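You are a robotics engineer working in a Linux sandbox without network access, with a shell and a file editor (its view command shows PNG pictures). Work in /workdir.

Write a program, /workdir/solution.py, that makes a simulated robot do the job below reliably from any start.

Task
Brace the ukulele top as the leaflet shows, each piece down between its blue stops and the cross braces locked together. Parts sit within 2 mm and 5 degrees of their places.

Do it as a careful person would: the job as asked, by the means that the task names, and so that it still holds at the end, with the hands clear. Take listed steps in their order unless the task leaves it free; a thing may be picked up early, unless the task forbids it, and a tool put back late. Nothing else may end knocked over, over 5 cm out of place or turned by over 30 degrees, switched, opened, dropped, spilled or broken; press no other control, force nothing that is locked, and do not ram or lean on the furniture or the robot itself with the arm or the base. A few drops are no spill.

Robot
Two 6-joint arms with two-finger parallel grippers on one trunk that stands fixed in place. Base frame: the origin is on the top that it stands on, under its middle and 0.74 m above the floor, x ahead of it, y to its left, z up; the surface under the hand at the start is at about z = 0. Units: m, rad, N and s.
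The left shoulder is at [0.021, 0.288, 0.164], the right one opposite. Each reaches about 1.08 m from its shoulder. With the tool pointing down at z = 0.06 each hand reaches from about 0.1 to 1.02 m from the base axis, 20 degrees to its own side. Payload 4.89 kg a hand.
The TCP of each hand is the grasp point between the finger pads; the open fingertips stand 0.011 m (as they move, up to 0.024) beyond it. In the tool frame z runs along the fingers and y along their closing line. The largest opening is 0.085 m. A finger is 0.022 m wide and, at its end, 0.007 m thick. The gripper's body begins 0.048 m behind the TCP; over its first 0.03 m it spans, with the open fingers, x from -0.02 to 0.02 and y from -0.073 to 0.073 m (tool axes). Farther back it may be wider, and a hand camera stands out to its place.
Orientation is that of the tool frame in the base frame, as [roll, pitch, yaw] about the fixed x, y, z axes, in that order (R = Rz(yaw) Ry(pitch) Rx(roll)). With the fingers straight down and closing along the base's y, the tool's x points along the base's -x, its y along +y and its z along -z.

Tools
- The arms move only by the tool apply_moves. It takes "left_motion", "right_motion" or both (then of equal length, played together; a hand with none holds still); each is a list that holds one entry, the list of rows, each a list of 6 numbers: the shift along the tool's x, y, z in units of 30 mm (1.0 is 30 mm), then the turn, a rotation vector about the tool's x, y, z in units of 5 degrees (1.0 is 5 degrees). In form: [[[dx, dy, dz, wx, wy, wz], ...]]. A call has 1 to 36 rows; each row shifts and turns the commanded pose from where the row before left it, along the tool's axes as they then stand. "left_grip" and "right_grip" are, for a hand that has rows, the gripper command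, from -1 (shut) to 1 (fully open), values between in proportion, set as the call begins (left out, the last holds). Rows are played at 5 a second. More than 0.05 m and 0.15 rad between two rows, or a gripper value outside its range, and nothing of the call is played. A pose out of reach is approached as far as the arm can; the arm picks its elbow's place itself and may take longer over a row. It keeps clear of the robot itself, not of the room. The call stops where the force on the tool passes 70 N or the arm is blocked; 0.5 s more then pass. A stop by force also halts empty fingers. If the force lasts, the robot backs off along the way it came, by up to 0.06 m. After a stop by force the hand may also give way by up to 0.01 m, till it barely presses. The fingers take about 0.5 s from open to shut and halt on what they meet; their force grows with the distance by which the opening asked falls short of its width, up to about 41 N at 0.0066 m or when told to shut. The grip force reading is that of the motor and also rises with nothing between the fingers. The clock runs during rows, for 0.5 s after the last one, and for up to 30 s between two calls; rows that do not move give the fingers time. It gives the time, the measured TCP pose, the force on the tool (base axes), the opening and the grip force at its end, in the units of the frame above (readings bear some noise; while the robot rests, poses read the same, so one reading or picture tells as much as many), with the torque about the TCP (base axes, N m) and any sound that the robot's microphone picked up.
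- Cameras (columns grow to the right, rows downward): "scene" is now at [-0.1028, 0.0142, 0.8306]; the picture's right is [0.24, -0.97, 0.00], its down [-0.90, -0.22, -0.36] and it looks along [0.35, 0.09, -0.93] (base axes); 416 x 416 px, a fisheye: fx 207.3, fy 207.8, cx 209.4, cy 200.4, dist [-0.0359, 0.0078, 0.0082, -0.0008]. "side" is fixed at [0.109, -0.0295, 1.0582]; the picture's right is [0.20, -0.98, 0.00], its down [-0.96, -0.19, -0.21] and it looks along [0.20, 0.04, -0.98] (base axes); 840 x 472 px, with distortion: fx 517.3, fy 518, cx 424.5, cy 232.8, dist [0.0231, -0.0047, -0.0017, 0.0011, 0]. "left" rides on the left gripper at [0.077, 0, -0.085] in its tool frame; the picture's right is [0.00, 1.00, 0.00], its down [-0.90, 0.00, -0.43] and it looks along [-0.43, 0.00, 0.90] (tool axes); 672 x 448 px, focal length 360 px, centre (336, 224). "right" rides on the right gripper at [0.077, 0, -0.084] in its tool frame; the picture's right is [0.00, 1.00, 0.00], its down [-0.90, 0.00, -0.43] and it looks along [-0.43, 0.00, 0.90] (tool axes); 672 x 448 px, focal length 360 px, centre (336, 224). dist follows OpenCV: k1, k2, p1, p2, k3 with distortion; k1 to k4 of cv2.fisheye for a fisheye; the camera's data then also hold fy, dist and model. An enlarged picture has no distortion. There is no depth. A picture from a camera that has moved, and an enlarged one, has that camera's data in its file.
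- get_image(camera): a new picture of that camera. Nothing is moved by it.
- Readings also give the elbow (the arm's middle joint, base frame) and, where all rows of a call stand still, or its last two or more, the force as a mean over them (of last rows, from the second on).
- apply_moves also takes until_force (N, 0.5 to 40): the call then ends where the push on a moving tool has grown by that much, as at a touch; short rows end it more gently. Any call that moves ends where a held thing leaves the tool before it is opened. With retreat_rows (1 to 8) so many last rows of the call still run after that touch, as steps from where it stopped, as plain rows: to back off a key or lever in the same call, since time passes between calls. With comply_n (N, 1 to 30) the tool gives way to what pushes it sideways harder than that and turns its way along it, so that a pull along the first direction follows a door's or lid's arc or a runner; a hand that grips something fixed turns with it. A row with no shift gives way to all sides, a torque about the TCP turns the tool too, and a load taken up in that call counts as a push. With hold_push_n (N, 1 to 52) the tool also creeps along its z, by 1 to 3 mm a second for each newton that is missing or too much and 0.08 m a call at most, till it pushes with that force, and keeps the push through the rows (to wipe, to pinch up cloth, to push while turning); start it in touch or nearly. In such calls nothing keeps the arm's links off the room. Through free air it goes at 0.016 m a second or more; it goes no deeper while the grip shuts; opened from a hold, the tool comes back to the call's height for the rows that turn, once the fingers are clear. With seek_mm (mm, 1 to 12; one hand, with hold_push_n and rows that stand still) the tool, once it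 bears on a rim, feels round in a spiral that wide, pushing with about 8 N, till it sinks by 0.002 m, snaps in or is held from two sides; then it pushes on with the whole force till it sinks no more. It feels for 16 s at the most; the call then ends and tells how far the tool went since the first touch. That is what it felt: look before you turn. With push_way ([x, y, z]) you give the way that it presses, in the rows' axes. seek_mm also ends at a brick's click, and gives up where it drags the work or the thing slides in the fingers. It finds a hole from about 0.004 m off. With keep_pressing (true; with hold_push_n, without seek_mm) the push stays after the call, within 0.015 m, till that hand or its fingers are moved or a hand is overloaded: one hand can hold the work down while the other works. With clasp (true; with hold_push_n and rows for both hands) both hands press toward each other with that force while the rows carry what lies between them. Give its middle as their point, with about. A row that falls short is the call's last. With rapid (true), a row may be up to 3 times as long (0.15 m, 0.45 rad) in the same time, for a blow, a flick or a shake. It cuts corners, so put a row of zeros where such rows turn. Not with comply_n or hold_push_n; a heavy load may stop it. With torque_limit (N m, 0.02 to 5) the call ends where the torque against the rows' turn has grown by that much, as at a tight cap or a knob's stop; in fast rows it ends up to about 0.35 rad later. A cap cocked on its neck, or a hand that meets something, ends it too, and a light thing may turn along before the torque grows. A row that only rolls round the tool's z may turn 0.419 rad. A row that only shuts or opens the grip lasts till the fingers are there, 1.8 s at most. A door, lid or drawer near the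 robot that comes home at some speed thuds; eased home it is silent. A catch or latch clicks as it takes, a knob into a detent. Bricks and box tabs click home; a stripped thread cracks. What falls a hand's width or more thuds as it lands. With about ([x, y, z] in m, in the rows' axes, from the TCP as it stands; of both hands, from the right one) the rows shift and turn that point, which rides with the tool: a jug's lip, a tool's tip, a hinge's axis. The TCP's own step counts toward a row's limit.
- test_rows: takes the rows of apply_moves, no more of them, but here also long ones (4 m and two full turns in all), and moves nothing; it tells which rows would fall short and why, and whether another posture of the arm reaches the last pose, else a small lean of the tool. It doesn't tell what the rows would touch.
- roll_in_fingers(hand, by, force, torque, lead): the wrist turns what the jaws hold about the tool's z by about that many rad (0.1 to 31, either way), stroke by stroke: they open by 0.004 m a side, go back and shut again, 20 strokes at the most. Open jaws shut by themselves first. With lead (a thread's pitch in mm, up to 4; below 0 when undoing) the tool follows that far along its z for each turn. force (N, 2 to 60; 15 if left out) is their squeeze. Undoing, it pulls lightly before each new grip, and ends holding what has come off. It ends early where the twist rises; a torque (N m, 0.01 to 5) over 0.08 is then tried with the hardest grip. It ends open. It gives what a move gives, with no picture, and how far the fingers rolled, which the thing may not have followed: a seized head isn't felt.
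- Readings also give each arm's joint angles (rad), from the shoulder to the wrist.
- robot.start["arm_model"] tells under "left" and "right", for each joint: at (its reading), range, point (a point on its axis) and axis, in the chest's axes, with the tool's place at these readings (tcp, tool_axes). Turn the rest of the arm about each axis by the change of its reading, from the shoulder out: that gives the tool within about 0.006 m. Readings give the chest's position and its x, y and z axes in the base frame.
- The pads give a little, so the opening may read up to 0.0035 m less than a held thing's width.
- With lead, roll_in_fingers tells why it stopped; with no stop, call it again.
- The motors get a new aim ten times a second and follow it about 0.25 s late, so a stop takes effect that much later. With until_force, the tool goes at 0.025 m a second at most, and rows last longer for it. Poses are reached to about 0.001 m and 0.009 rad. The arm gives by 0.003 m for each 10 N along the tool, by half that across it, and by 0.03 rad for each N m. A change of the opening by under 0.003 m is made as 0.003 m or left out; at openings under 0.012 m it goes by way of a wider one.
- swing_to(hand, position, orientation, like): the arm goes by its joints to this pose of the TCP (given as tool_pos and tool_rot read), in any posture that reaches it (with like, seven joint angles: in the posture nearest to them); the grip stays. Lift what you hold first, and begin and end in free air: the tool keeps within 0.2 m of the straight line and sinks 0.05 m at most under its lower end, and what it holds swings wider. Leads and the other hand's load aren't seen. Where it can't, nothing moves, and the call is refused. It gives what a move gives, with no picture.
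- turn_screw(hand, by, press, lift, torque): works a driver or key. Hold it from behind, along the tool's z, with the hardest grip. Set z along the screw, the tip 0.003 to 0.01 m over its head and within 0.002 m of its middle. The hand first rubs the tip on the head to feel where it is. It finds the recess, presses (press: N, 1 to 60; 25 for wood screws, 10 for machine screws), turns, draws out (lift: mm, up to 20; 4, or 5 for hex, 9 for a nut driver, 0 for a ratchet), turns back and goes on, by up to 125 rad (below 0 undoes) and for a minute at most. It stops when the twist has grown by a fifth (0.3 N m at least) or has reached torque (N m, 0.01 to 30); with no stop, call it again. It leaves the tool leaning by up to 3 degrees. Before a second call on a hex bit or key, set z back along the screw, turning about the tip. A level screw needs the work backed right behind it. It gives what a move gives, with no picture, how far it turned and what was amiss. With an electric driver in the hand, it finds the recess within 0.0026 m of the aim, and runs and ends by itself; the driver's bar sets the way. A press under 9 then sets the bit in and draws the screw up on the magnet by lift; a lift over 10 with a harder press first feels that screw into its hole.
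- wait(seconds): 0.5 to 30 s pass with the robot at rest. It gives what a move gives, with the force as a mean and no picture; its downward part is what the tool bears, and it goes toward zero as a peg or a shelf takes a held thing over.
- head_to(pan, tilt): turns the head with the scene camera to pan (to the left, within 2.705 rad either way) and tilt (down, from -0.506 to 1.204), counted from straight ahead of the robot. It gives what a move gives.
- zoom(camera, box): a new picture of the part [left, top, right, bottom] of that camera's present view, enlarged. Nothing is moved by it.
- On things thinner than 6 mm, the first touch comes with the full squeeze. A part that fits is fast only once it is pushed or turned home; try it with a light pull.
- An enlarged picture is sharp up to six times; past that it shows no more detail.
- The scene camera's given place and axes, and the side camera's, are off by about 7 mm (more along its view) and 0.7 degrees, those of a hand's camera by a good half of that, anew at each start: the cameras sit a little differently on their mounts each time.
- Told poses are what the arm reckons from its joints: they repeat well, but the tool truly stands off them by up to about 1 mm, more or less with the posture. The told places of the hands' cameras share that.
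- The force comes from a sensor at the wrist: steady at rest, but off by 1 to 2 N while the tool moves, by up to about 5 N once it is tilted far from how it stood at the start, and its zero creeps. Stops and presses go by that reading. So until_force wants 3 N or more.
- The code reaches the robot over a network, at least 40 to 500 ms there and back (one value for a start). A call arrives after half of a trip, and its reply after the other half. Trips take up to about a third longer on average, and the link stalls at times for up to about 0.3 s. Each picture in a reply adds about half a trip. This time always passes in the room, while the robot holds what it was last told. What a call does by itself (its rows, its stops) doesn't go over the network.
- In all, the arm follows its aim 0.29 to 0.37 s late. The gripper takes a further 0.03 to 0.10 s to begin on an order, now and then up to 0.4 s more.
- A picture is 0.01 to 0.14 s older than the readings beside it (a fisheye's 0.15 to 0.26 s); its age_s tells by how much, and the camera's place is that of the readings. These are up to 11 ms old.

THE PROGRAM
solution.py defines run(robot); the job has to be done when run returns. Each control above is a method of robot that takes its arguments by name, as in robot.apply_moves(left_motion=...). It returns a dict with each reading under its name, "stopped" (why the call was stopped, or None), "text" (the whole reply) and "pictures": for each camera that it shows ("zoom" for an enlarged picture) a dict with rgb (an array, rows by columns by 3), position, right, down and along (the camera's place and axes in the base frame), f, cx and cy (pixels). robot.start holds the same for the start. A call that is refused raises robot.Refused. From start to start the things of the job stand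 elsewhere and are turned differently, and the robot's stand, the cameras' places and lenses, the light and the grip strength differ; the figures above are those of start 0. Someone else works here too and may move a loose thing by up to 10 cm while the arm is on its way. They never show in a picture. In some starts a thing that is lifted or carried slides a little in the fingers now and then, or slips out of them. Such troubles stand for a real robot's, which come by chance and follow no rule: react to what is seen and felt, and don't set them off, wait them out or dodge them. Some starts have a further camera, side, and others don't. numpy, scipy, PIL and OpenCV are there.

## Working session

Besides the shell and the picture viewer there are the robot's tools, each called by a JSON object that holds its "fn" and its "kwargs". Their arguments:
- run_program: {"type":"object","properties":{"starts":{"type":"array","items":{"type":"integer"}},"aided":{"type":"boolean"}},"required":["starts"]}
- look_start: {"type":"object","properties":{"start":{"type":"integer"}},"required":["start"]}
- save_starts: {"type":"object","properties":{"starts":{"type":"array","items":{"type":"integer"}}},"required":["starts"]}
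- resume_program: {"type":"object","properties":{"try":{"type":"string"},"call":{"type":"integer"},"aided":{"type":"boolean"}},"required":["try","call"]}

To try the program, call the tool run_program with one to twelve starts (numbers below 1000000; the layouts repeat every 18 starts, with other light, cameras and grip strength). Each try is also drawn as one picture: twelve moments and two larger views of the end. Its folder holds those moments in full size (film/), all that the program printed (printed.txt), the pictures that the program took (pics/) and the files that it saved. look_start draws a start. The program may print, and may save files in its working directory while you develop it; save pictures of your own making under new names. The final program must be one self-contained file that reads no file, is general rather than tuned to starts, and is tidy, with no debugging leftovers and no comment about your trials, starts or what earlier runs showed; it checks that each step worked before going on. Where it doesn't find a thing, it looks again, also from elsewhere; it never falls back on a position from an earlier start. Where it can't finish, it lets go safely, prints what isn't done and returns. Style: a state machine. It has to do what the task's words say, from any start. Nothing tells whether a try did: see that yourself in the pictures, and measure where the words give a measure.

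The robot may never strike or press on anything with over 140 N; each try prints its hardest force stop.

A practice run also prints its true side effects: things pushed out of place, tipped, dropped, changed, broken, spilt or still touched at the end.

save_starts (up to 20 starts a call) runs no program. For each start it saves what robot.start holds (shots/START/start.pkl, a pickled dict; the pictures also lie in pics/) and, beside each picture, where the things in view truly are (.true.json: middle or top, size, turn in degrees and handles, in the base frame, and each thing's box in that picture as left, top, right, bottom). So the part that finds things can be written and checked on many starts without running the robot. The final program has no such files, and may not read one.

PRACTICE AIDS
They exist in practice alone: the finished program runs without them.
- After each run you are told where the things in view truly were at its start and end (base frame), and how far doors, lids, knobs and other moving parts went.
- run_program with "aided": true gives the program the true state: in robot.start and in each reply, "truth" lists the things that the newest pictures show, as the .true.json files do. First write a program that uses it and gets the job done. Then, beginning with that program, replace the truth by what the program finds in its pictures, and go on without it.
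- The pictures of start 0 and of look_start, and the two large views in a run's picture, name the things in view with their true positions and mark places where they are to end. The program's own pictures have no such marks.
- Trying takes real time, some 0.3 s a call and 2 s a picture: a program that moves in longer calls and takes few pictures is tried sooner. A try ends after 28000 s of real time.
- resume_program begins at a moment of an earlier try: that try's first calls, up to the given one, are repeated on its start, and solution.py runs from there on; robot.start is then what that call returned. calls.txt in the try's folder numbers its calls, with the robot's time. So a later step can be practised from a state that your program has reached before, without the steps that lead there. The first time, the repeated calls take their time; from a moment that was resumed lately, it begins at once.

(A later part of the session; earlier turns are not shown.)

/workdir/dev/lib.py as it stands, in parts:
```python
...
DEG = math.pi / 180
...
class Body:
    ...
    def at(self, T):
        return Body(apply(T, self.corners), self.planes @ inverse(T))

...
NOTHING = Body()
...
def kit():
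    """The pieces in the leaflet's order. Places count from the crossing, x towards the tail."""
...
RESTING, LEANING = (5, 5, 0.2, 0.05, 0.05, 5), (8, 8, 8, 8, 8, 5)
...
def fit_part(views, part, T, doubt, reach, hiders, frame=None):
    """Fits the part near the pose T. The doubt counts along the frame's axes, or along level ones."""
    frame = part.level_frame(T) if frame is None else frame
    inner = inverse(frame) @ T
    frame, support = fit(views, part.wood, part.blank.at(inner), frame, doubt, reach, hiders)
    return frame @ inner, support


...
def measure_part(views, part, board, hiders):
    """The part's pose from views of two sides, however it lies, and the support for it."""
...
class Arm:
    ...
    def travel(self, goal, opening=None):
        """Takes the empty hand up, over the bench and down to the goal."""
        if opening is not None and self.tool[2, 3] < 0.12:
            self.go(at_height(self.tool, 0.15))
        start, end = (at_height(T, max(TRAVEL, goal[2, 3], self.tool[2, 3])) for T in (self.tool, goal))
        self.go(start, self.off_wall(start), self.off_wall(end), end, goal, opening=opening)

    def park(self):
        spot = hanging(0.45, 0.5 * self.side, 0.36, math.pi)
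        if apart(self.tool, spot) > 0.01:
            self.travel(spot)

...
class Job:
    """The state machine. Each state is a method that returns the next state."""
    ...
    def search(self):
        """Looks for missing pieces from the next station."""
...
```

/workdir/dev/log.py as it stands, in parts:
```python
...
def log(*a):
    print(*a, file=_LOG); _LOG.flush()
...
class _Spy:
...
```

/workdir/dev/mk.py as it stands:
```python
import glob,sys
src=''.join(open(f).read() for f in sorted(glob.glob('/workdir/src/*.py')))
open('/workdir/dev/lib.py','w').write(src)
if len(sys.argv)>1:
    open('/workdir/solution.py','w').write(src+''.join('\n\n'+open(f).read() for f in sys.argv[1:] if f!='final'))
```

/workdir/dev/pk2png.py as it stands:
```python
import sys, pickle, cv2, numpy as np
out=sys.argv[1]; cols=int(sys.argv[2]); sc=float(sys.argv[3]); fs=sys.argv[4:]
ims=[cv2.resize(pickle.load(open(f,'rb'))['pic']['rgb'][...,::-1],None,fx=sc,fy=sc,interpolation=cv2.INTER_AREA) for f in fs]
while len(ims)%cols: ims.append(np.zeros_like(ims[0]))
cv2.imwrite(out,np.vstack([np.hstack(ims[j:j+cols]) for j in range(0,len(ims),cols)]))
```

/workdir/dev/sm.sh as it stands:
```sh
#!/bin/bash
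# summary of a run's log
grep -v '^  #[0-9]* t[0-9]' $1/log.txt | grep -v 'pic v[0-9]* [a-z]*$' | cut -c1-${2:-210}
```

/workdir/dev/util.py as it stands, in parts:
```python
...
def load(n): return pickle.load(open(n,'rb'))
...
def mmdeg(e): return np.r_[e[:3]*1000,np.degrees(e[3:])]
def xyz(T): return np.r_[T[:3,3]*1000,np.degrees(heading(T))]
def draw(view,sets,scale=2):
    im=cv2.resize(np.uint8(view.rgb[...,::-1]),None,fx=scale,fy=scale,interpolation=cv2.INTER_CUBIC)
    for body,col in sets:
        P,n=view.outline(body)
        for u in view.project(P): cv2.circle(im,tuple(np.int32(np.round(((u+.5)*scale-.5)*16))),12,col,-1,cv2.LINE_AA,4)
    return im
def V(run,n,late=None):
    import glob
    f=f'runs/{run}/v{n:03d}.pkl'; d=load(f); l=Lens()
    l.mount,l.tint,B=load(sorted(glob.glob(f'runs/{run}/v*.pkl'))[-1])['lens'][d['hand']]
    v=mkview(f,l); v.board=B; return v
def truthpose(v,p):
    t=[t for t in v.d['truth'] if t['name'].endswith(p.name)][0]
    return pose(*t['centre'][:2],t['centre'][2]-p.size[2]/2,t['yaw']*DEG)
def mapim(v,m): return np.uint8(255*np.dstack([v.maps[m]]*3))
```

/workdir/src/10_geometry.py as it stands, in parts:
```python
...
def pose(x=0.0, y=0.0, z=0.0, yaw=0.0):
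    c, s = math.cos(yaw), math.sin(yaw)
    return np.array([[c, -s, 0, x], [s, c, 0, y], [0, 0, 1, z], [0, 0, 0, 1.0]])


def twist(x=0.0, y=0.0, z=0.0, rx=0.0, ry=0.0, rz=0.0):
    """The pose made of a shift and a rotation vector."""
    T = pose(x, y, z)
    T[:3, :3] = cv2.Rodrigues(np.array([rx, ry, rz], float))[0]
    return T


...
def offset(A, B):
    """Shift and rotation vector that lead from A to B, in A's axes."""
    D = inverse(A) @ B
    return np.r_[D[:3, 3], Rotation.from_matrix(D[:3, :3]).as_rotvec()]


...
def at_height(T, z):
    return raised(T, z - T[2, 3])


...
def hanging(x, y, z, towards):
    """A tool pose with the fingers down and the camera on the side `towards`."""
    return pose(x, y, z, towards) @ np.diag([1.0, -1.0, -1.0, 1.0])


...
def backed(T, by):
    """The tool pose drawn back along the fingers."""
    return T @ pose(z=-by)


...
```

```bash
cd /workdir && cat > dev/ev.sh <<'EOF'
#!/bin/bash
# key events of runs
for d in "$@"; do echo "--- $d"; grep -E '^!!|touch|pushed|press|END|plan|goal' $d/log.txt | sed -e 's/ cross brace//; s/True //; s/\^180//g' | awk '/goal/{sub(/.*held/,"held"); printf "%s ", $0; next} /pushed|press/{sub(/^ +/,""); sub(/pushed [a-z ]*\[/,"pushed ["); printf " | %s", $0; next} /touch/{sub(/^ +touch/,""); printf "%s", $0; if (1) printf "\n   "; next} {printf "\n%s\n", $0}' | grep -v '^ *$' | cut -c1-200; done
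EOF
chmod +x dev/ev.sh; dev/ev.sh runs/017_start1 runs/017_start3; grep -n "reach" runs/017_start*/log.txt | cut -c1-420 | head -4
```

```text
--- runs/017_start1
   plan (0.52 left [0.0 0.0 24.8 180.0] 24.00 left [0.0 0.0 24.8 180.0] None [74.0 0.0 0.0 90.0]^0)
held [-0.8 -0.5 1.3 0.0 0.5 -0.3]  bridge plate [-0.2 0.4 1.7] yaw -0.0
    | pushed [-0.1 0.1 -1.1] yaw 0.1 | press -0.58
   plan (0.54 right [18.0 0.0 27.0 0.0] 8.00 right [18.0 0.0 27.0 0.0] None [16.3 16.3 0.0 45.0]^0)
held [-0.3 -0.7 -0.4 -0.1 0.5 0.4]  lower [0.3 0.2 -0.0] yaw -0.2
    | pushed [0.4 0.2 -0.1] yaw -0.2 | press -0.73 | press -0.89
   plan (0.75 right [18.0 0.0 27.0 0.0] 8.00 right [18.0 0.0 27.0 0.0] None [16.3 -16.3 0.0 -45.0]^0)
held [-0.4 0.7 -0.2 0.1 -0.2 0.4]  upper [-0.2 0.2 -0.4] yaw -0.0
    | pushed [0.3 0.1 -0.4] yaw -0.0 | press -0.82 | press -0.64
   plan (1.20 right [0.0 0.0 27.0 0.0] 8.00 right [0.0 0.0 27.0 0.0] None [-102.0 0.0 0.0 -90.0]^0)
held [-1.8 0.2 -5.8 0.0 4.0 0.0]  straight brace [0.2 -0.3 9.9] yaw 0.1
    | pushed [-0.7 -0.3 5.7] yaw 0.0held [-1.4 0.9 1.5 0.0 0.7 0.3]  straight brace [-0.1 -0.1 -1.6] yaw -0.3
    | pushed [-0.2 -0.3 -1.7] yaw -0.2 | press -0.96 | press -0.92
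   plan (0.32 left [0.0 0.0 59.9 180.0] 14.00 left [0.0 0.0 59.9 180.0] None [142.0 0.0 0.0 90.0]^0)
held [-1.7 -0.4 1.1 0.1 0.1 -0.2]  end block [0.3 0.6 2.5] yaw 0.0
    | pushed [0.6 0.5 -1.8] yaw 0.0 | press -0.77
   plan (4.28 left [14.9 0.0 55.6 0.0]^163 28.00 left [14.9 0.0 55.6 0.0]^163 None None)
   plan (0.34 left [0.0 0.0 53.3 0.0] 28.00 left [0.0 0.0 53.3 0.0] None [-144.0 0.0 0.0 -90.0]^0)
held [-0.7 -0.5 1.2 0.0 0.5 -0.6]  neck block [0.2 -0.3 3.1] yaw -0.2
    | pushed [0.6 -0.0 -1.5] yaw -0.1 | press -0.74
END [True, True, True, True, True, True] t541 calls216 cpu31
--- runs/017_start3
   plan (0.28 left [0.0 0.0 53.3 0.0] 28.00 left [0.0 0.0 53.3 0.0] None None)
   plan (0.76 left [0.0 0.0 24.8 0.0] 24.00 left [0.0 0.0 24.8 0.0] None [74.0 0.0 0.0 -90.0]^0)
!! FORCE 49 left [368.9 316.4 38.6 102.8] [-2.2 -1.1 17.5]
!! SETBACK bridge plate pick the fingers did not shut on it
   plan (0.14 left [0.0 0.0 59.9 0.0] 14.00 left [0.0 0.0 59.9 0.0] None None)
!! SETBACK end block set_aside out of reach
   plan (0.42 left [0.0 0.0 24.8 0.0] 24.00 left [0.0 0.0 24.8 0.0] None [74.0 0.0 0.0 -90.0]^0)
held [-0.1 -0.6 -1.8 -0.0 0.1 -0.4]  bridge plate [0.3 0.1 2.5] yaw -0.1
    | pushed [0.2 -0.1 0.8] yaw -0.2 | press -0.12
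   plan (0.73 right [18.0 0.0 27.0 0.0] 8.00 right [18.0 0.0 27.0 0.0] None [16.3 16.3 0.0 45.0]^0)
held [0.6 -0.2 -0.6 0.0 -0.6 0.1]  lower [0.3 0.2 0.6] yaw 0.1
    | pushed [0.4 0.4 0.4] yaw 0.1 | press -0.60 | press -0.56
   plan (0.63 right [18.0 0.0 27.0 0.0] 8.00 right [18.0 0.0 27.0 0.0] None [16.3 -16.3 0.0 -45.0]^0)
held [0.8 -0.9 0.7 0.2 -0.3 0.1]  upper [0.4 -0.2 -0.5] yaw 0.1
    | pushed [0.6 -0.2 -0.6] yaw 0.1 | press -0.50 | press -0.59
   plan (1.26 right [18.0 0.0 -12.0 0.0]^0 8.00 left [-30.0 21.5 7.5 180.0]^90 [330.0 -205.3 115.3 180.0]^135 None)
!! SETBACK straight brace pick it is not where it was seen
   plan (0.94 right [0.0 0.0 27.0 0.0] 8.00 right [0.0 0.0 27.0 0.0] None [-102.0 0.0 0.0 -90.0]^0)
held [1.2 -0.4 -1.6 -0.0 -0.4 -0.1]  straight brace [-0.2 0.1 1.0] yaw -0.2
    | pushed [-0.2 0.1 0.9] yaw -0.2 | press -1.05 | press -0.94
   plan (0.34 right [0.0 0.0 59.9 180.0] 14.00 right [0.0 0.0 59.9 180.0] None [142.0 0.0 0.0 90.0]^0)
held [-0.9 -0.7 0.4 -0.1 -0.2 -0.3]  end block [0.2 0.4 -1.0] yaw -0.2
    | pushed [0.1 0.2 -1.0] yaw -0.2 | press -0.43
   plan (0.59 left [0.0 0.0 51.6 90.0] 44.00 left [0.0 0.0 51.6 90.0] None [-144.0 0.0 0.0 -90.0]^0)
held [-0.1 -0.4 0.2 -0.0 -0.8 -0.1]  neck block [-0.1 0.3 3.3] yaw 0.0
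    | pushed [-0.0 0.6 -0.6] yaw -0.1 | press -0.49
END [True, True, True, True, True, True] t680 calls267 cpu39
runs/017_start2/log.txt:387:  #220 t592 r [277.7 352.1 360.9 -118.5] e[80.2 -52.3 -217.6 -0.1 -0.4 6.8] F[-0.2 0.4 0.1] M[-0.6 -0.2 0.0] w40.0 g0  right hand out of reach, approached as far as the arm can: row 24 (row 24: joint 3 at its end (1 is at the shoulder); short by 0.019 m and 0.017 rad)
runs/017_start2/log.txt:388:!! SETBACK neck block pick out of reach
runs/017_start2/log.txt:433:  #241 t675 r [276.8 353.2 357.3 -117.9] e[79.3 -49.5 -214.0 0.4 -0.2 6.5] F[0.0 0.6 0.0] M[-1.1 0.1 0.1] w40.0 g0  right hand out of reach, approached as far as the arm can: row 24 (row 24: joint 3 at its end (1 is at the shoulder); short by 0.016 m and 0.017 rad)
runs/017_start2/log.txt:434:!! SETBACK neck block pick out of reach
```

```bash
cd /workdir && sed -n '/== decide bridge/,/== seat bridge/p' runs/017_start3/log.txt | cut -c1-260 | head -90; grep -h "set_aside out" -B3 runs/017_start3/log.txt | cut -c1-400; python3 -c "
import pickle,numpy as np
st=pickle.load(open('shots/2/start.pkl','rb')); m=st['arm_model']['right']
for k in m: print(k,np.round(m[k],3).tolist())"
```

```text
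== decide bridge plate t82 call24 cpu15
== study neck block t82 call24 cpu15
  #25 t86 l [501.3 382.7 329.8 -57.5] e[0.5 1.1 0.2 -0.2 0.2 -0.1] F[-0.2 -0.5 -0.3] M[0.7 -0.3 0.0] w85.1 g0 
  #26 pic v012 left
  #27 t90 l [240.8 217.4 329.7 -57.5] e[0.4 -0.4 0.3 -0.0 0.2 -0.1] F[0.8 0.2 -0.1] M[-0.2 1.1 0.0] w85.1 g0 
  #28 pic v013 left
   measure neck block ([301.6 305.5 0.0 122.0]^0 1.00)
== decide neck block t90 call28 cpu16
   plan (0.28 left [0.0 0.0 53.3 0.0]^180 28.00 left [0.0 0.0 53.3 0.0]^180 None None)
== pick neck block t90 call28 cpu16
  #30 t100 l [301.4 306.4 144.1 122.1] e[0.9 0.4 -0.8 -0.1 0.2 -0.1] F[-0.2 0.1 0.0] M[-0.1 -0.4 0.1] w40.0 g0 
  #31 pic v014 left
    fit mahogany [-1.5 -1.5 -0.1 -0.0 0.0 0.4] 1.00
  #32 t102 l [303.6 304.8 104.9 122.1] e[-0.2 -0.2 0.3 -0.2 0.1 0.2] F[-0.5 0.1 -0.4] M[-0.2 -0.7 0.1] w40.0 g0 
  #33 t106 l [304.1 304.7 53.1 122.6] e[-0.5 0.2 0.1 0.2 -0.3 -0.3] F[0.0 -0.6 0.2] M[0.8 0.1 0.0] w40.0 g0 
  #34 t107 l [304.1 304.7 53.4 122.6] e[-0.0 -0.0 -0.3 -0.1 0.0 0.0] F[-0.5 -0.5 0.8] M[0.5 -1.0 0.0] w28.0 g44 
  #35 pic v015 left | neck  ([0.304, 0.305, 0.026], -57.0, 0)
    fit mahogany [-0.4 -0.8 0.5 0.0 0.1 -0.3] 1.00
== set_aside neck block t107 call35 cpu17
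  #36 t114 l [539.8 379.4 71.3 122.1] e[-0.4 -0.5 0.7 -0.1 0.2 0.2] F[-0.1 0.1 -0.6] M[-0.2 -0.1 0.0] w28.0 g45 
  #37 t118 l [539.6 379.5 53.6 122.1] e[-0.2 -0.6 -5.6 -0.1 0.2 0.2] F[-0.5 0.0 0.6] M[-0.3 -0.9 0.1] w28.0 g45 row 12 (left hand): the force on the tool changed
  #38 t119 l [539.6 379.5 53.5 122.1] e[-0.0 -0.0 0.1 0.0 0.0 0.0] F[-0.5 -0.1 0.0] M[0.1 -0.8 0.1] w36.8 g0 
  #39 t122 l [539.5 379.3 122.9 122.1] e[0.0 -0.1 0.6 0.0 0.0 0.0] F[-0.5 0.0 -0.6] M[0.0 -0.8 -0.2] w36.8 g0 
== choose neck block t122 call39 cpu17
== study bridge plate t122 call39 cpu17
  #40 t129 l [585.5 326.9 331.0 -77.2] e[-1.5 -1.7 -1.0 -0.1 0.5 -0.4] F[-0.4 -0.6 -0.4] M[0.7 -0.5 0.0] w36.8 g0 
  #41 pic v016 left | neck  ([0.54, 0.38, 0.026], -58.0, 0)
  #42 t134 l [186.1 176.6 330.7 -77.7] e[-0.7 0.6 -0.7 -0.0 -0.1 0.1] F[0.7 -0.2 -0.5] M[0.3 1.2 0.0] w36.8 g0 
  #43 pic v017 left
   measure bridge plate ([370.8 319.5 7.7 101.6]^14 0.87)
== decide bridge plate t134 call43 cpu18
   plan (0.76 left [0.0 0.0 24.8 0.0]^180 24.00 left [0.0 0.0 24.8 0.0]^180 None [74.0 0.0 0.0 -90.0]^0)
== pick bridge plate t134 call43 cpu18
  #45 t144 l [344.8 311.0 118.8 101.8] e[-0.0 -0.7 0.4 0.2 0.1 -0.2] F[0.2 -0.5 -0.4] M[0.3 -0.1 0.5] w36.8 g0 
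  #46 pic v018 left
    fit rosewood [-0.9 -2.6 0.0 0.0 0.0 1.3] 1.00
  #47 t146 l [361.3 315.2 64.5 102.8] e[0.5 0.7 0.4 -0.1 -0.1 0.1] F[-0.1 -0.3 0.7] M[0.1 -0.2 0.2] w36.8 g0 
  #48 t149 l [367.9 316.7 32.2 102.8] e[-0.4 -0.2 -0.4 0.0 -0.1 0.1] F[-0.4 -0.1 0.3] M[0.0 -0.6 0.3] w36.8 g0 
  #49 t150 l [368.9 316.4 38.6 102.8] e[-0.3 2.4 -6.0 -1.1 -0.2 -0.0] F[-2.2 -1.1 17.5] M[-0.2 -4.5 0.1] w10.4 g45 
!! FORCE 49 left [368.9 316.4 38.6 102.8] [-2.2 -1.1 17.5]
!! SETBACK bridge plate pick the fingers did not shut on it
== recover bridge plate t150 call49 cpu18
  #50 t151 l [368.4 316.6 37.7 102.8] e[1.2 9.0 -36.6 0.6 0.3 0.1] F[-0.4 -0.5 -0.3] M[0.3 -0.7 0.2] w0.0 g36 row 3 (left hand): the force on the tool changed 
  #51 t154 l [352.8 311.0 106.4 102.7] e[-0.1 0.5 -0.7 0.5 -0.0 0.1] F[-0.3 -0.4 0.3] M[0.4 -0.6 0.2] w0.0 g37 
== choose bridge plate t154 call51 cpu18
== search bridge plate t154 call51 cpu18
  #52 t160 l [332.7 318.3 359.9 -179.8] e[0.9 -0.8 0.1 -0.3 -0.2 -0.2] F[0.1 -0.5 -0.5] M[0.8 0.1 0.1] w0.0 g36 
  #53 pic v019 left | bridg ([0.392, 0.324, 0.012], -71.0, 0) | bridgR ([0.386, 0.322, 0.005], -71.0, 0)
   sight bridge plate [391.7 324.6 9.0 109.6]^0
== choose bridge plate t160 call53 cpu19
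== study bridge plate t160 call53 cpu19
  #54 t164 l [350.0 114.9 330.5 179.8] e[-0.0 0.0 -0.5 0.0 0.3 -0.3] F[0.1 -0.8 0.3] M[1.2 0.0 0.1] w0.0 g36 
  #55 pic v020 left
  #56 t168 l [355.4 534.9 328.6 179.2] e[-2.0 0.0 1.4 0.3 -0.3 0.3] F[0.1 -0.6 0.0] M[0.8 0.1 0.0] w0.0 g36 
  #57 pic v021 left
   measure bridge plate ([392.8 325.0 9.0 109.7]^0 1.00)
== decide bridge plate t168 call57 cpu19
== study end block t168 call57 cpu20
  #58 t173 l [462.5 526.6 330.0 167.8] e[-0.3 0.0 0.0 -0.3 0.2 -0.1] F[0.2 0.2 0.2] M[-0.4 0.4 0.1] w0.0 g36 
  #59 pic v022 left
  #60 t177 l [373.1 115.9 331.2 167.9] e[0.1 -0.3 -1.2 0.0 -0.0 -0.2] F[0.5 -0.4 -0.3] M[0.5 0.8 0.1] w0.0 g36 
  #61 pic v023 left
   measure end block ([459.0 313.2 0.0 78.6]^0 1.00)
== decide end block t177 call61 cpu20
   plan (0.14 left [0.0 0.0 59.9 0.0]^180 14.00 left [0.0 0.0 59.9 0.0]^180 None None)
== pick end block t177 call61 cpu21
  #62 t183 l [459.6 313.0 149.5 78.7] e[-0.1 0.7 0.4 -0.0 -0.3 -0.0] F[0.0 0.1 0.1] M[-0.2 0.0 0.1] w25.9 g0 
  #63 pic v024 left
    fit mahogany [-1.6 1.8 -0.1 -0.0 0.0 0.1] 1.00
  #64 t185 l [457.2 311.6 111.5 78.7] e[-0.4 0.4 0.4 -0.2 0.3 0.0] F[-0.1 -0.4 0.4] M[0.4 -0.2 0.3] w25.9 g0 
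  #65 t188 l [456.8 311.8 60.0 78.7] e[-0.2 -0.0 -0.1 0.2 -0.3 0.0] F[0.4 -0.1 0.0] M[0.1 0.5 0.3] w25.9 g0 
  #66 t190 l [456.7 311.8 59.9 78.7] e[-0.0 -0.1 0.1 0.0 0.0 0.0] F[0.2 -0.1 -0.2] M[0.0 0.2 0.2] w14.1 g45 
  #67 pic v025 left | end b ([0.457, 0.312, 0.029], -101.0, 0)
    fit mahogany [-0.1 -0.8 0.3 -0.0 0.0 0.0] 1.00
== set_aside end block t190 call67 cpu21
  #68 t198 l [185.9 -167.0 101.5 78.7] e[13.9 3.2 -23.3 0.1 -0.1 0.0] F[0.0 -0.1 -0.3] M[0.1 -0.1 0.0] w14.1 g45  left hand out of reach, approached as far as the arm can: row 35 (row 35: the arm would meet the other arm; short by 0.008 m and 0.0 rad)
!! SETBACK end block set_aside out of reach
== recover end block t198 call68 cpu22
  #69 t201 l [186.2 -167.2 59.8 78.7] e[-0.3 0.2 -59.8 0.0 0.0 -0.0] F[-0.1 -0.2 0.7] M[0.4 -0.8 0.2] w14.1 g45 row 12 (left hand): the force on the tool changed
  #70 t203 l [186.2 -167.2 59.8 78.7] e[0.0 0.0 0.0 0.0 0.0 0.0] F[-0.2 -0.5 -0.4] M[0.6 -0.3 0.0] w22.7 g0 
  #71 t205 l [185.8 -166.4 129.7 78.7] e[0.6 -0.7 0.1 0.0 0.0 0.0] F[0.2 -0.8 -0.2] M[1.1 0.1 -0.1] w22.7 g0 
== choose end block t205 call71 cpu22
== search bridge plate t205 call71 cpu22
  #72 t212 l [450.8 498.8 362.3 179.7] e[-0.8 -1.2 -2.3 -0.3 -0.4 0.3] F[0.2 -0.1 -0.7] M[0.1 0.0 0.0] w22.7 g0 
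  #73 t217 r [145.4 -167.0 360.1 -179.9] e[0.4 -0.6 -0.1 0.0 0.1 -0.1] F[0.4 -1.0 0.0] M[1.5 0.5 -0.1] w85.1 g0 
  #74 pic v026 right | end b ([0.186, -0.166, 0.029], -101.0, 0)
   sight end block [186.1 -167.2 -0.0 78.6]^0
== choose bridge plate t217 call74 cpu22
== study bridge plate t217 call74 cpu22
  #75 t222 r [450.3 -500.1 360.7 -179.8] e[-0.3 -0.1 -0.7 -0.1 0.1 -0.2] F[0.7 -1.0 -0.6] M[1.4 1.2 -0.3] w85.1 g0 
    fit mahogany [-0.1 -0.8 0.3 -0.0 0.0 0.0] 1.00
== set_aside end block t190 call67 cpu21
  #68 t198 l [185.9 -167.0 101.5 78.7] e[13.9 3.2 -23.3 0.1 -0.1 0.0] F[0.0 -0.1 -0.3] M[0.1 -0.1 0.0] w14.1 g45  left hand out of reach, approached as far as the arm can: row 35 (row 35: the arm would meet the other arm; short by 0.008 m and 0.0 rad)
!! SETBACK end block set_aside out of reach
at [0.425, 0.034, 0.0, 1.525, 1.558, 1.57, 0.425]
range [[-2.967, 2.967], [-1.658, 1.955], [0.0, 0.0], [0.035, 2.862], [-1.152, 4.765], [-2.967, 2.967], [-3.054, 3.054]]
point [[0.06, -0.42, 0.0], [0.003, -0.294, 0.0], [0.003, -0.294, 0.0], [0.07, -0.408, 0.425], [0.427, -0.246, 0.43], [0.375, -0.13, 0.43], [0.466, -0.089, 0.33]]
axis [[0.0, 0.0, 1.0], [-0.412, 0.911, 0.0], [0.0, 0.0, 0.0], [-0.412, 0.911, 0.0], [0.412, -0.911, 0.0], [-0.911, -0.412, 0.001], [-0.001, 0.001, -1.0]]Traceback (most recent call last):
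  File "<string>", line 4, in <module>
    for k in m: print(k,np.round(m[k],3).tolist())
                        ~~~~~~~~^^^^^^^^
    return _wrapfunc(a, 'round', decimals=decimals, out=out)
    return _wrapit(obj, method, *args, **kwds)
    result = getattr(arr, method)(*args, **kwds)
numpy._core._exceptions._UFuncOutputCastingError: Cannot cast ufunc 'multiply' output from dtype('float64') to dtype('bool') with casting rule 'same_kind'
```

```bash
cd /workdir && python3 dev/pk2png.py view/a.png 2 0.7 runs/017_start3/v016.pkl runs/017_start3/v017.pkl runs/017_start3/v018.pkl runs/017_start3/v019.pkl; cat > dev/x7.py <<'EOF'
import re
def run(robot):
    robot = _Spy(robot); job = Job(robot); robot.last = robot.start
    R, L = job.arms; R.park(); L.travel(hanging(0.42, 0.38, 0.33, math.pi))
    why = collections.Counter()
    def test(a, *goals):
        path = [a.tool]
        for g in goals:
            seg = a.line(path[-1], g, 0.04); path += seg[::-1][::max(1, math.ceil(len(seg) / 8))][::-1]
        rows = [(offset(p, q) / ([0.03] * 3 + [5 * DEG] * 3)).tolist() for p, q in zip(path, path[1:])]
        t = robot.r.test_rows(**{a.name + '_motion': [rows]})['text']
        m = re.search(r'\(row \d+: ([^;]*)', t) or re.search(r'row \d+: ([^;]*)', t)
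        why[m.group(1)[:50] if m else t[:80]] += 1
        if why[m.group(1)[:50] if m else t[:80]] == 1: log(t[:600])
        return '.' if not m else 'j' if 'joint' in m.group(1) else 'X'
    for az in (0, -45):
      for out in (0, 0.2, 0.35, 0.5):
        line = f'az{az} out{out}: '
        for r in (0.16, 0.19, 0.22, 0.25):
            if out == 0 and r < 0.18: continue
            line += f' r{r} '
            for hd in range(0, 360, 60):
                T = pose(0.06, 0.42, 0, az * DEG) @ twist(r, 0, 0.04, ry=out) @ hanging(0, 0, 0, (hd + 20) * DEG)
                P = backed(T, 0.09)
                line += test(L, at_height(P, 0.33), P, T)
        print(line)
    print(why)
EOF
python3 dev/mk.py dev/log.py dev/x7.py
```

```text
(no output)
```

View /workdir/view/a.png

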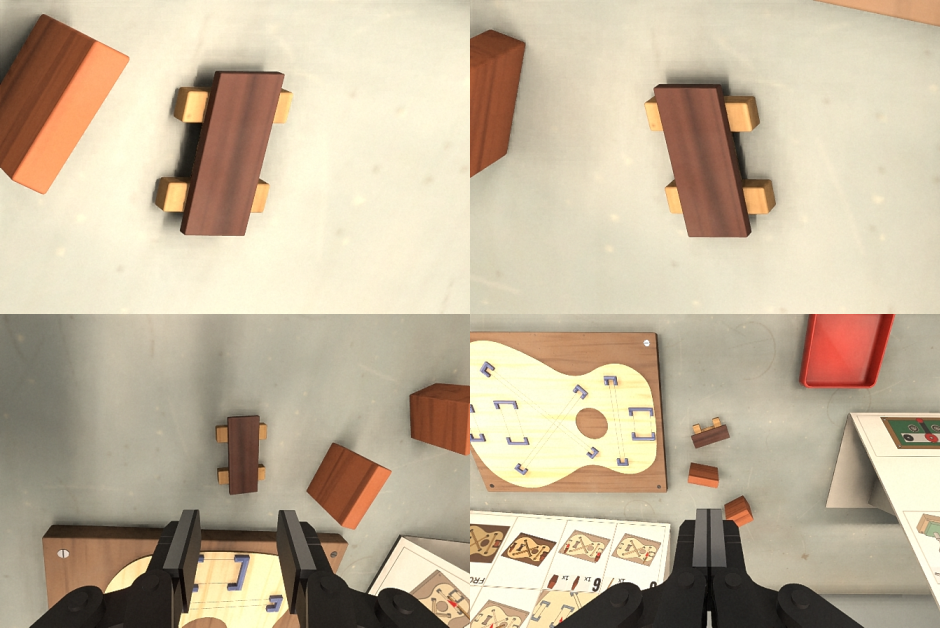

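{"fn": "run_program", "kwargs": {"starts": [2], "aided": true}}

```text
start 2: the program ran to its end; ended at 72 s after 182 calls; force stops 0; side effects: none; picture: runs/018_start2/film.png
truly, at the start (base frame, m): lower cross brace middle [0.202, -0.083, 0.008], turned -17.0 degrees; upper cross brace middle [0.256, -0.165, 0.008], turned -17.0 degrees; straight brace middle [0.383, -0.142, 0.008], turned -81.0 degrees; bridge plate middle [0.38, 0.383, 0.012], turned -108.0 degrees; ukulele neck block middle [0.262, 0.446, 0.026], turned 69.0 degrees; ukulele end block middle [0.499, 0.358, 0.029], turned -129.0 degrees; bridge plate rest middle [0.38, 0.383, 0.005], turned -108.0 degrees; leaflet middle [0.601, 0.089, 0.133], turned -93.0 degrees; wing nut middle [0.368, -0.29, 0.009], turned -54.0 degrees; wing nut middle [0.318, -0.29, 0.009], turned -66.0 degrees; leaflet middle [0.397, 0.82, 0.133], turned -90.0 degrees; scrap tray middle [0.203, 0.57, 0.015], turned -90.0 degrees; wing nut middle [0.268, -0.29, 0.009], turned -78.0 degrees
truly, at the end (base frame, m): lower cross brace middle [0.202, -0.083, 0.008], turned -17.0 degrees; upper cross brace middle [0.256, -0.165, 0.008], turned -17.0 degrees; straight brace middle [0.383, -0.142, 0.008], turned -81.0 degrees; bridge plate middle [0.38, 0.383, 0.012], turned -108.0 degrees; ukulele neck block middle [0.262, 0.446, 0.026], turned 69.0 degrees; ukulele end block middle [0.499, 0.358, 0.029], turned -129.0 degrees; bridge plate rest middle [0.38, 0.383, 0.005], turned -108.0 degrees; truss rod middle [0.415, -0.52, 0.017], turned -90.0 degrees; drilled fretboard middle [0.478, -0.52, 0.015], turned -90.0 degrees; fretboard rest middle [0.453, -0.52, 0.006], turned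 -90.0 degrees; leaflet middle [0.642, -0.68, 0.133], turned -90.0 degrees; leaflet middle [0.601, 0.089, 0.133], turned -93.0 degrees; wing nut middle [0.368, -0.29, 0.009], turned -54.0 degrees; scrap tray middle [0.203, 0.57, 0.015], turned -90.0 degrees; wing nut middle [0.318, -0.29, 0.009], turned -66.0 degrees; wing nut middle [0.268, -0.29, 0.009], turned -78.0 degrees
az0 out0:  r0.19 XXXXXX r0.22 XXXXXX r0.25 ......
az0 out0.2:  r0.16 XXXXXX r0.19 ...X.. r0.22 ...... r0.25 ......
az0 out0.35:  r0.16 ...X.. r0.19 ...... r0.22 j..... r0.25 j.....
az0 out0.5:  r0.16 j..... r0.19 j..... r0.22 j..... r0.25 j.....
az-45 out0:  r0.19 XXXXXX r0.22 XXXXXX r0.25 ......
az-45 out0.2:  r0.16 XXXXXX r0.19 ...X.. r0.22 ...... r0.25 ......
az-45 out0.35:  r0.16 ...X.. r0.19 ...... r0.22 j..... r0.25 j.....
az-45 out0.5:  r0.16 j..... r0.19 j..... r0.22 j..... r0.25 j.....
Counter({'every row is in reach': 128, "the arm would meet the robot's body": 40, 'joint 6 at its end (1 is at the shoulder)': 12})
```

```bash
cd /workdir && cat > dev/q7.py <<'EOF'
from util import *
ps=kit(); p=ps[0]
vs=[V('017_start3',n) for n in (16,17)]; vs[1].lens=vs[0].lens
T0=pose(0.373,0.319,0.009,102*DEG)
print(xyz(truthpose(vs[0],p)))
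res=[]
for doubt,reach in ((RESTING,0.004),(LEANING,0.004),(LEANING,0.012)):
    T,s=fit_part(vs,p,T0,doubt,reach,NOTHING); print(mmdeg(offset(T0,T)),s); res.append(T)
p.at=T0; T,s=measure_part(vs,p,vs[0].board,NOTHING); print(mmdeg(offset(T0,T)),s)
cv2.imwrite('view/a.png',np.vstack([np.hstack([draw(v,[(p.blank.at(res[0]),(0,255,0)),(p.blank.at(res[2]),(255,0,0))],1)[60:400,180:500] for v in vs]+[mapim(v,'rosewood')[60:400,180:500] for v in vs])]))
print(vs[0].rgb[200,255:300:3].round())
EOF
python3 dev/q7.py
```

```text
[373.  319.    9.5 -78. ]
[ 1.06  1.81 -0.09  0.    0.    0.44] 0.85
[ 0.92  1.92 -1.95  0.63  0.06  0.48] 0.85
[  0.73   2.02  -0.76 -13.06  -1.16  -0.39] 0.9722222222222222
[  0.95   2.02  -1.31 -13.42  -1.52  -0.59] 0.8658536585365854
[[208. 195. 171.]
 [163. 152. 131.]
 [121. 113.  96.]
 [ 78.  73.  62.]
 [ 53.  49.  41.]
 [ 43.  40.  33.]
 [ 34.  31.  26.]
 [ 30.  27.  24.]
 [ 29.  26.  22.]
 [ 28.  24.  17.]
 [ 51.  35.  24.]
 [ 56.  36.  25.]
 [ 60.  35.  24.]
 [116.  76.  59.]
 [163. 110.  89.]]
```

View /workdir/view/a.png

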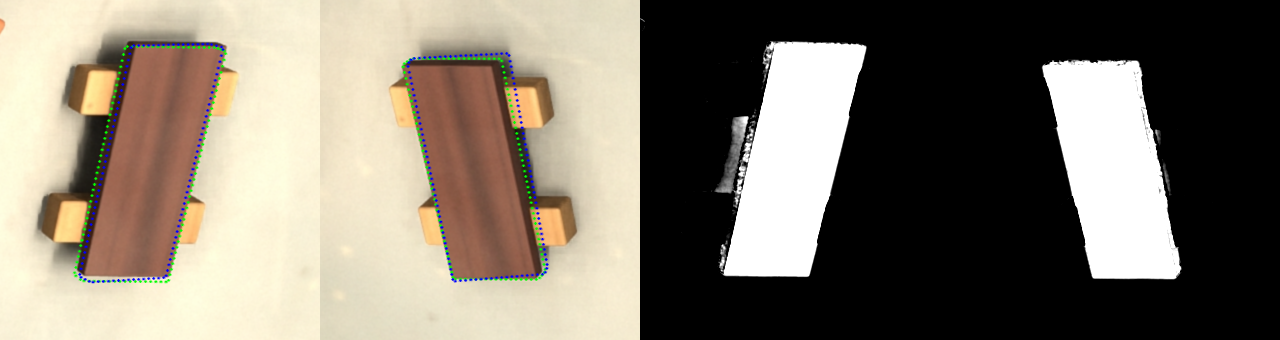

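```bash
cd /workdir && dev/sm.sh runs/017_start3 170 | sed -n '/== choose straight/,/== seat straight/p' | head -30; dev/sm.sh runs/017_start2 170 | sed -n '/== choose lower/,/== seat lower/p' | head -24;  dev/ev.sh runs/017_start2 | head -24
```

```text
== choose straight brace t454 call173 cpu31
== search straight brace t454 call173 cpu31
   sight straight brace [484.7 -250.3 -0.0 94.3]^0
== choose straight brace t460 call175 cpu33
== study straight brace t460 call175 cpu33
   measure straight brace ([484.6 -249.4 0.0 94.3]^0 1.00)
== decide straight brace t470 call179 cpu34
   plan (0.94 right [0.0 0.0 27.0 0.0]^180 8.00 right [0.0 0.0 27.0 0.0]^180 None [-102.0 0.0 0.0 -90.0]^0)
== pick straight brace t470 call179 cpu34
    fit spruce [-0.8 -0.1 0.0 -0.0 0.0 -0.1] 1.00
  #186 pic v056 right | strai ([0.485, -0.249, 0.008], -86.0, 1)
    fit spruce [0.1 -0.1 -0.2 0.0 -0.2 0.0] 1.00
== seat straight brace t487 call186 cpu35
== choose straight brace t538 call208 cpu35
== study end block t538 call208 cpu35
   measure end block ([184.7 -167.6 0.0 78.4]^0 1.00)
== decide end block t548 call212 cpu36
   plan (0.34 right [0.0 0.0 59.9 180.0]^180 14.00 right [0.0 0.0 59.9 180.0]^180 None [142.0 0.0 0.0 90.0]^0)
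== pick end block t548 call212 cpu36
    fit mahogany [1.0 -1.6 -0.1 0.0 -0.0 0.2] 1.00
  #219 pic v064 right | end b ([0.187, -0.166, 0.029], -101.0, 1)
    fit mahogany [-0.4 -0.7 0.4 -0.1 -0.0 0.1] 1.00
== seat end block t565 call219 cpu36
  #221 pic v065 right | end b ([0.368, -0.076, 0.076], 180.0, 1)
    fit mahogany [-0.4 0.1 0.1 -0.1 -0.2 -0.4] 1.00
    fit stop [0.1 -0.3 -0.4 -0.0 -0.0 0.0] 0.98
   goal [366.4 -76.5 81.1 179.6]^180 held [-0.9 -0.7 0.4 -0.1 -0.2 -0.3]
   touch end block True [0.2 0.4 -1.0] yaw -0.2
   pushed end block [0.1 0.2 -1.0] yaw -0.2
== check end block t592 call230 cpu37
== choose lower cross brace t156 call50 cpu16
== study lower cross brace t156 call50 cpu16
   measure lower cross brace ([254.0 -164.4 0.0 163.0]^0 0.99)
   notch upper cross brace [254.0 -164.4 0.0 163.0]^0 0.17
   notch upper cross brace [254.0 -164.4 0.0 -17.0]^0 1.00
== choose lower cross brace t164 call54 cpu16
== study lower cross brace t164 call54 cpu16
   measure lower cross brace ([254.0 -164.4 0.0 -16.3]^0 0.97)
   notch lower cross brace [254.0 -164.4 0.0 -16.3]^0 0.16
   notch upper cross brace [254.0 -164.4 0.0 -16.3]^0 1.00
   notch upper cross brace [254.0 -164.4 0.0 163.7]^0 0.23
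== choose lower cross brace t172 call58 cpu16
== study lower cross brace t172 call58 cpu16
   measure lower cross brace ([254.9 -164.6 0.0 -16.9]^0 0.88)
   notch lower cross brace [254.9 -164.6 0.0 -16.9]^0 0.15
   notch upper cross brace [254.9 -164.6 0.0 -16.9]^0 1.00
   notch upper cross brace [254.9 -164.6 0.0 163.1]^0 0.25
== choose lower cross brace t180 call62 cpu17
== study lower cross brace t180 call62 cpu17
   measure lower cross brace ([256.0 -164.5 0.0 -16.9]^0 0.57)
   notch upper cross brace [256.0 -164.5 0.0 -16.9]^0 1.00
   notch upper cross brace [256.0 -164.5 0.0 163.1]^0 0.76
== choose lower cross brace t188 call66 cpu17
== study lower cross brace t188 call66 cpu17
--- runs/017_start2
   plan (0.43 left [0.0 0.0 24.8 180.0] 24.00 left [0.0 0.0 24.8 180.0] None [74.0 0.0 0.0 90.0]^0)
held [-0.5 0.1 0.6 0.1 0.0 0.4]  bridge plate [0.3 -0.1 -0.9] yaw 0.2
    | pushed [0.2 -0.1 -1.0] yaw -0.1 | press -0.13
!! SETBACK lower study it is not where it was seen
   plan (0.46 right [18.0 0.0 27.0 0.0] 8.00 right [18.0 0.0 27.0 0.0] None [16.3 16.3 0.0 45.0]^0)
held [-0.4 -0.1 -1.0 -0.4 -0.1 0.1]  lower [-0.4 -0.0 1.8] yaw 0.0
    | pushed [-0.7 0.2 1.0] yaw 0.0 | press -0.56 | press -0.61
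   plan (0.71 right [18.0 0.0 27.0 0.0] 8.00 right [18.0 0.0 27.0 0.0] None [16.3 -16.3 0.0 -45.0]^0)
held [-0.5 0.2 -0.3 0.2 0.6 0.0]  upper [-0.7 0.5 9.1] yaw -0.0
   held [-0.3 0.1 0.8 0.2 0.2 0.1]  upper [-0.0 0.2 0.8] yaw -0.1
    | pushed [-0.0 0.6 -0.1] yaw -0.1 | press -0.65 | press -0.45
   plan (1.03 right [0.0 0.0 27.0 0.0] 8.00 right [0.0 0.0 27.0 0.0] None [-102.0 0.0 0.0 -90.0]^0)
!! SETBACK straight brace seat stopped in row 29 (right hand): the held thing left the tool; the commanded pose is now th
   plan (0.80 left [0.0 0.0 27.0 180.0] 8.00 left [0.0 0.0 27.0 180.0] None [-102.0 0.0 0.0 90.0]^0)
held [-0.3 -0.3 1.3 -0.2 -0.5 0.3]  straight brace [0.2 -0.1 -1.2] yaw -0.1
    | pushed [-0.0 0.0 -1.3] yaw -0.1 | press 0.01 | press -0.00
   plan (1.74 left [-18.0 0.0 59.9 0.0] 14.00 left [-18.0 0.0 59.9 0.0] None [142.0 0.0 0.0 90.0]^0)
held [-1.0 0.5 1.8 0.1 0.5 0.2]  end block [0.2 -0.5 2.8] yaw -0.1
    | pushed [-0.7 0.4 -1.4] yaw -0.1 | press -0.04
   plan (3.76 right [0.0 0.0 53.3 180.0] 28.00 right [0.0 0.0 53.3 180.0] None [-144.0 0.0 0.0 90.0]^0)
!! SETBACK neck block pick out of reach
   plan (3.76 right [0.0 0.0 53.3 180.0] 28.00 right [0.0 0.0 53.3 180.0] None [-144.0 0.0 0.0 90.0]^0)
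!! SETBACK neck block pick out of reach
```

```bash
cd /workdir && dev/sm.sh runs/017_start2 170 | sed -n '1,32p'; dev/sm.sh runs/017_start3 170 | grep -n -B6 -A6 "plan (1.26"; grep -B8 "plan (1.26" runs/017_start3/log.txt | grep pic
```

```text
== survey bridge plate t0 call0 cpu1
  #3 pic v001 right | lower ([0.202, -0.083, 0.008], -17.0, 0) | upper ([0.256, -0.165, 0.008], -17.0, 0) | strai ([0.383, -0.142, 0.008], -81.0, 0) | bridg ([0.38, 0.383
    fit stop [0.5 -3.0 -0.0 -0.0 0.0 0.0] 1.00
    fit stop [-0.1 0.6 -0.0 -0.0 0.0 -0.5] 1.00
   sight lower cross brace [254.2 -166.1 -2.7 162.6]^6
   sight upper cross brace [255.7 -163.5 17.9 164.5]^12
   sight straight brace [382.3 -141.2 -0.0 99.4]^0
    fit stop [0.3 6.0 0.0 0.0 -0.0 -0.0] 0.99
    fit stop [0.2 -0.2 0.0 0.0 0.0 0.3] 1.00
   sight bridge plate [380.6 382.0 9.0 71.7]^0
   sight end block [499.8 356.9 -0.0 50.7]^0
   sight neck block [262.5 447.1 -0.0 71.4]^0
== choose bridge plate t72 call20 cpu13
== study bridge plate t72 call20 cpu13
   measure bridge plate ([381.6 381.9 9.0 71.5]^0 1.00)
== decide bridge plate t83 call24 cpu14
   plan (0.43 left [0.0 0.0 24.8 180.0]^180 24.00 left [0.0 0.0 24.8 180.0]^180 None [74.0 0.0 0.0 90.0]^0)
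== pick bridge plate t83 call24 cpu15
    fit rosewood [0.2 1.3 -0.0 0.0 0.0 0.0] 1.00
  #30 pic v013 left | bridg ([0.381, 0.383, 0.012], -109.0, 0)
    fit rosewood [-0.5 -0.0 0.1 -0.0 0.0 0.4] 1.00
== seat bridge plate t99 call30 cpu15
  #32 pic v014 left | bridg ([0.317, 0.042, 0.048], -180.0, 0)
    fit rosewood [0.0 0.1 0.6 0.1 -0.0 -0.0] 0.96
    fit stop [-0.3 0.3 0.2 0.0 -0.0 0.0] 1.00
   goal [317.3 41.7 46.2 -179.9]^180 held [-0.5 0.1 0.6 0.1 0.0 0.4]
   touch bridge plate True [0.3 -0.1 -0.9] yaw 0.2
   pushed bridge plate [0.2 -0.1 -1.0] yaw -0.1
== check bridge plate t127 call40 cpu15
   press True -0.13
  #45 pic v015 left | bridg ([0.318, 0.042, 0.023], 180.0, 0)
    fit stop [-0.0 0.5 -0.1 0.0 0.0 -0.0] 0.99
131-    fit stop [0.4 0.1 -0.1 -0.0 0.0 0.0] 0.98
132-    fit spruce [0.4 0.1 0.0 0.0 0.0 0.0] 0.97
133-== choose upper cross brace t432 call166 cpu27
134-== study straight brace t432 call166 cpu27
135-   measure straight brace ([485.8 -250.4 15.0 94.4]^180 0.73)
136-== decide straight brace t443 call170 cpu27
137:   plan (1.26 right [18.0 0.0 -12.0 0.0]^0 8.00 left [-30.0 21.5 7.5 180.0]^90 [330.0 -205.3 115.3 180.0]^135 None)
138-== pick straight brace t443 call170 cpu31
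139-    fit spruce [0.5 1.1 -0.0 0.0 0.0 -0.1] 0.00
140-!! SETBACK straight brace pick it is not where it was seen
141-== recover straight brace t451 call172 cpu31
142-== choose straight brace t454 call173 cpu31
143-== search straight brace t454 call173 cpu31
  #168 pic v049 right
  #170 pic v050 right
```

```bash
cd /workdir && python3 dev/pk2png.py view/a.png 2 0.8 runs/017_start2/v001.pkl runs/017_start2/v002.pkl runs/017_start3/v049.pkl runs/017_start3/v050.pkl;  grep -E "sight straight|#1(67|68|69|70) " runs/017_start3/log.txt | cut -c1-200
```

```text
   sight straight brace [485.2 -252.0 -0.0 94.3]^0
  #167 t439 r [271.4 -227.1 330.6 94.3] e[1.0 -1.3 -0.6 -0.1 -0.2 0.0] F[0.5 -0.3 0.6] M[0.4 0.8 -0.2] w16.0 g0 
  #168 pic v049 right
  #169 t443 r [581.8 -206.4 330.2 94.3] e[-1.8 -0.2 -0.2 -0.1 -0.2 0.0] F[0.8 -0.6 -0.5] M[0.8 1.2 -0.2] w16.0 g0 
  #170 pic v050 right
   sight straight brace [484.7 -250.3 -0.0 94.3]^0
```

View /workdir/view/a.png

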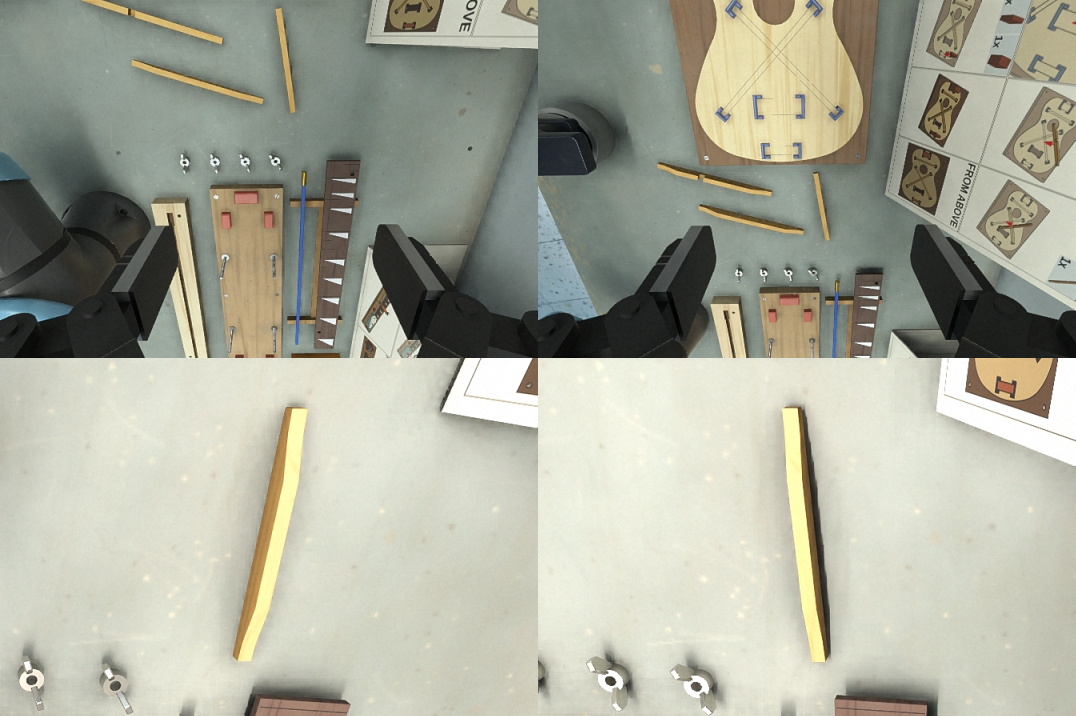

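```bash
cd /workdir && cat > dev/q8.py <<'EOF'
from util import *
def hs(v,px):
    log=np.log(px+6); t=log[...,:2]-log[...,1:]-v.lens.tint
    return np.c_[px,np.degrees(np.arctan2(t[...,1],t[...,0])),np.hypot(t[...,0],t[...,1])]
v=V('017_start3',49); print(v.lens.tint); print(hs(v,v.rgb[200,318:366:4]))
v2=V('017_start3',50); print(hs(v2,v2.rgb[200,315:356:4]))
ims=[]
for n in (49,50,2,42,43,44):
    w=V('017_start3',n); ims.append(np.vstack([np.uint8(w.rgb[...,::-1]),mapim(w,'spruce')]))
    if n==2: print(hs(w,w.rgb[40:120:16,340]))
cv2.imwrite('view/a.png',cv2.resize(np.vstack([np.hstack(ims[:3]),np.hstack(ims[3:])]),None,fx=.6,fy=.6,interpolation=cv2.INTER_AREA))
EOF
python3 dev/q8.py
```

```text
[0.   0.07]
[[187.23 185.3  171.64   2.18   0.01]
 [178.21 177.4  163.57  53.96   0.01]
 [170.25 158.35 134.5   50.33   0.11]
 [165.67 124.88  72.56  58.25   0.51]
 [178.95 136.71  79.95  59.21   0.5 ]
 [181.28 139.61  80.13  60.95   0.52]
 [189.91 147.97  84.03  62.61   0.52]
 [254.84 250.63 175.69  86.79   0.27]
 [254.41 252.29 179.29  88.42   0.26]
 [253.49 249.96 176.38  87.27   0.27]
 [254.55 254.01 178.48  89.78   0.27]
 [240.21 234.91 182.75  83.06   0.17]]
[[203.36 198.14 175.8   60.13   0.05]
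 [255.   254.14 180.32  89.5    0.26]
 [254.96 254.95 181.96  90.23   0.25]
 [253.36 253.64 176.93  90.44   0.28]
 [254.44 254.47 179.18  90.25   0.27]
 [201.56 177.98 116.3   70.34   0.36]
 [119.12  90.93  53.09  58.87   0.49]
 [ 94.93  76.09  50.14  56.14   0.37]
 [ 47.78  44.68  38.94  38.46   0.07]
 [ 74.07  72.57  66.08  34.79   0.02]
 [189.36 191.9  176.96 161.2    0.01]]
[[178.05 135.75 102.6   36.53   0.32]
 [177.7  136.89 105.14  35.36   0.31]
 [174.3  133.07 100.95  36.14   0.32]
 [254.41 250.16 198.64  84.17   0.15]
 [241.1  235.27 188.49  80.87   0.14]]
```

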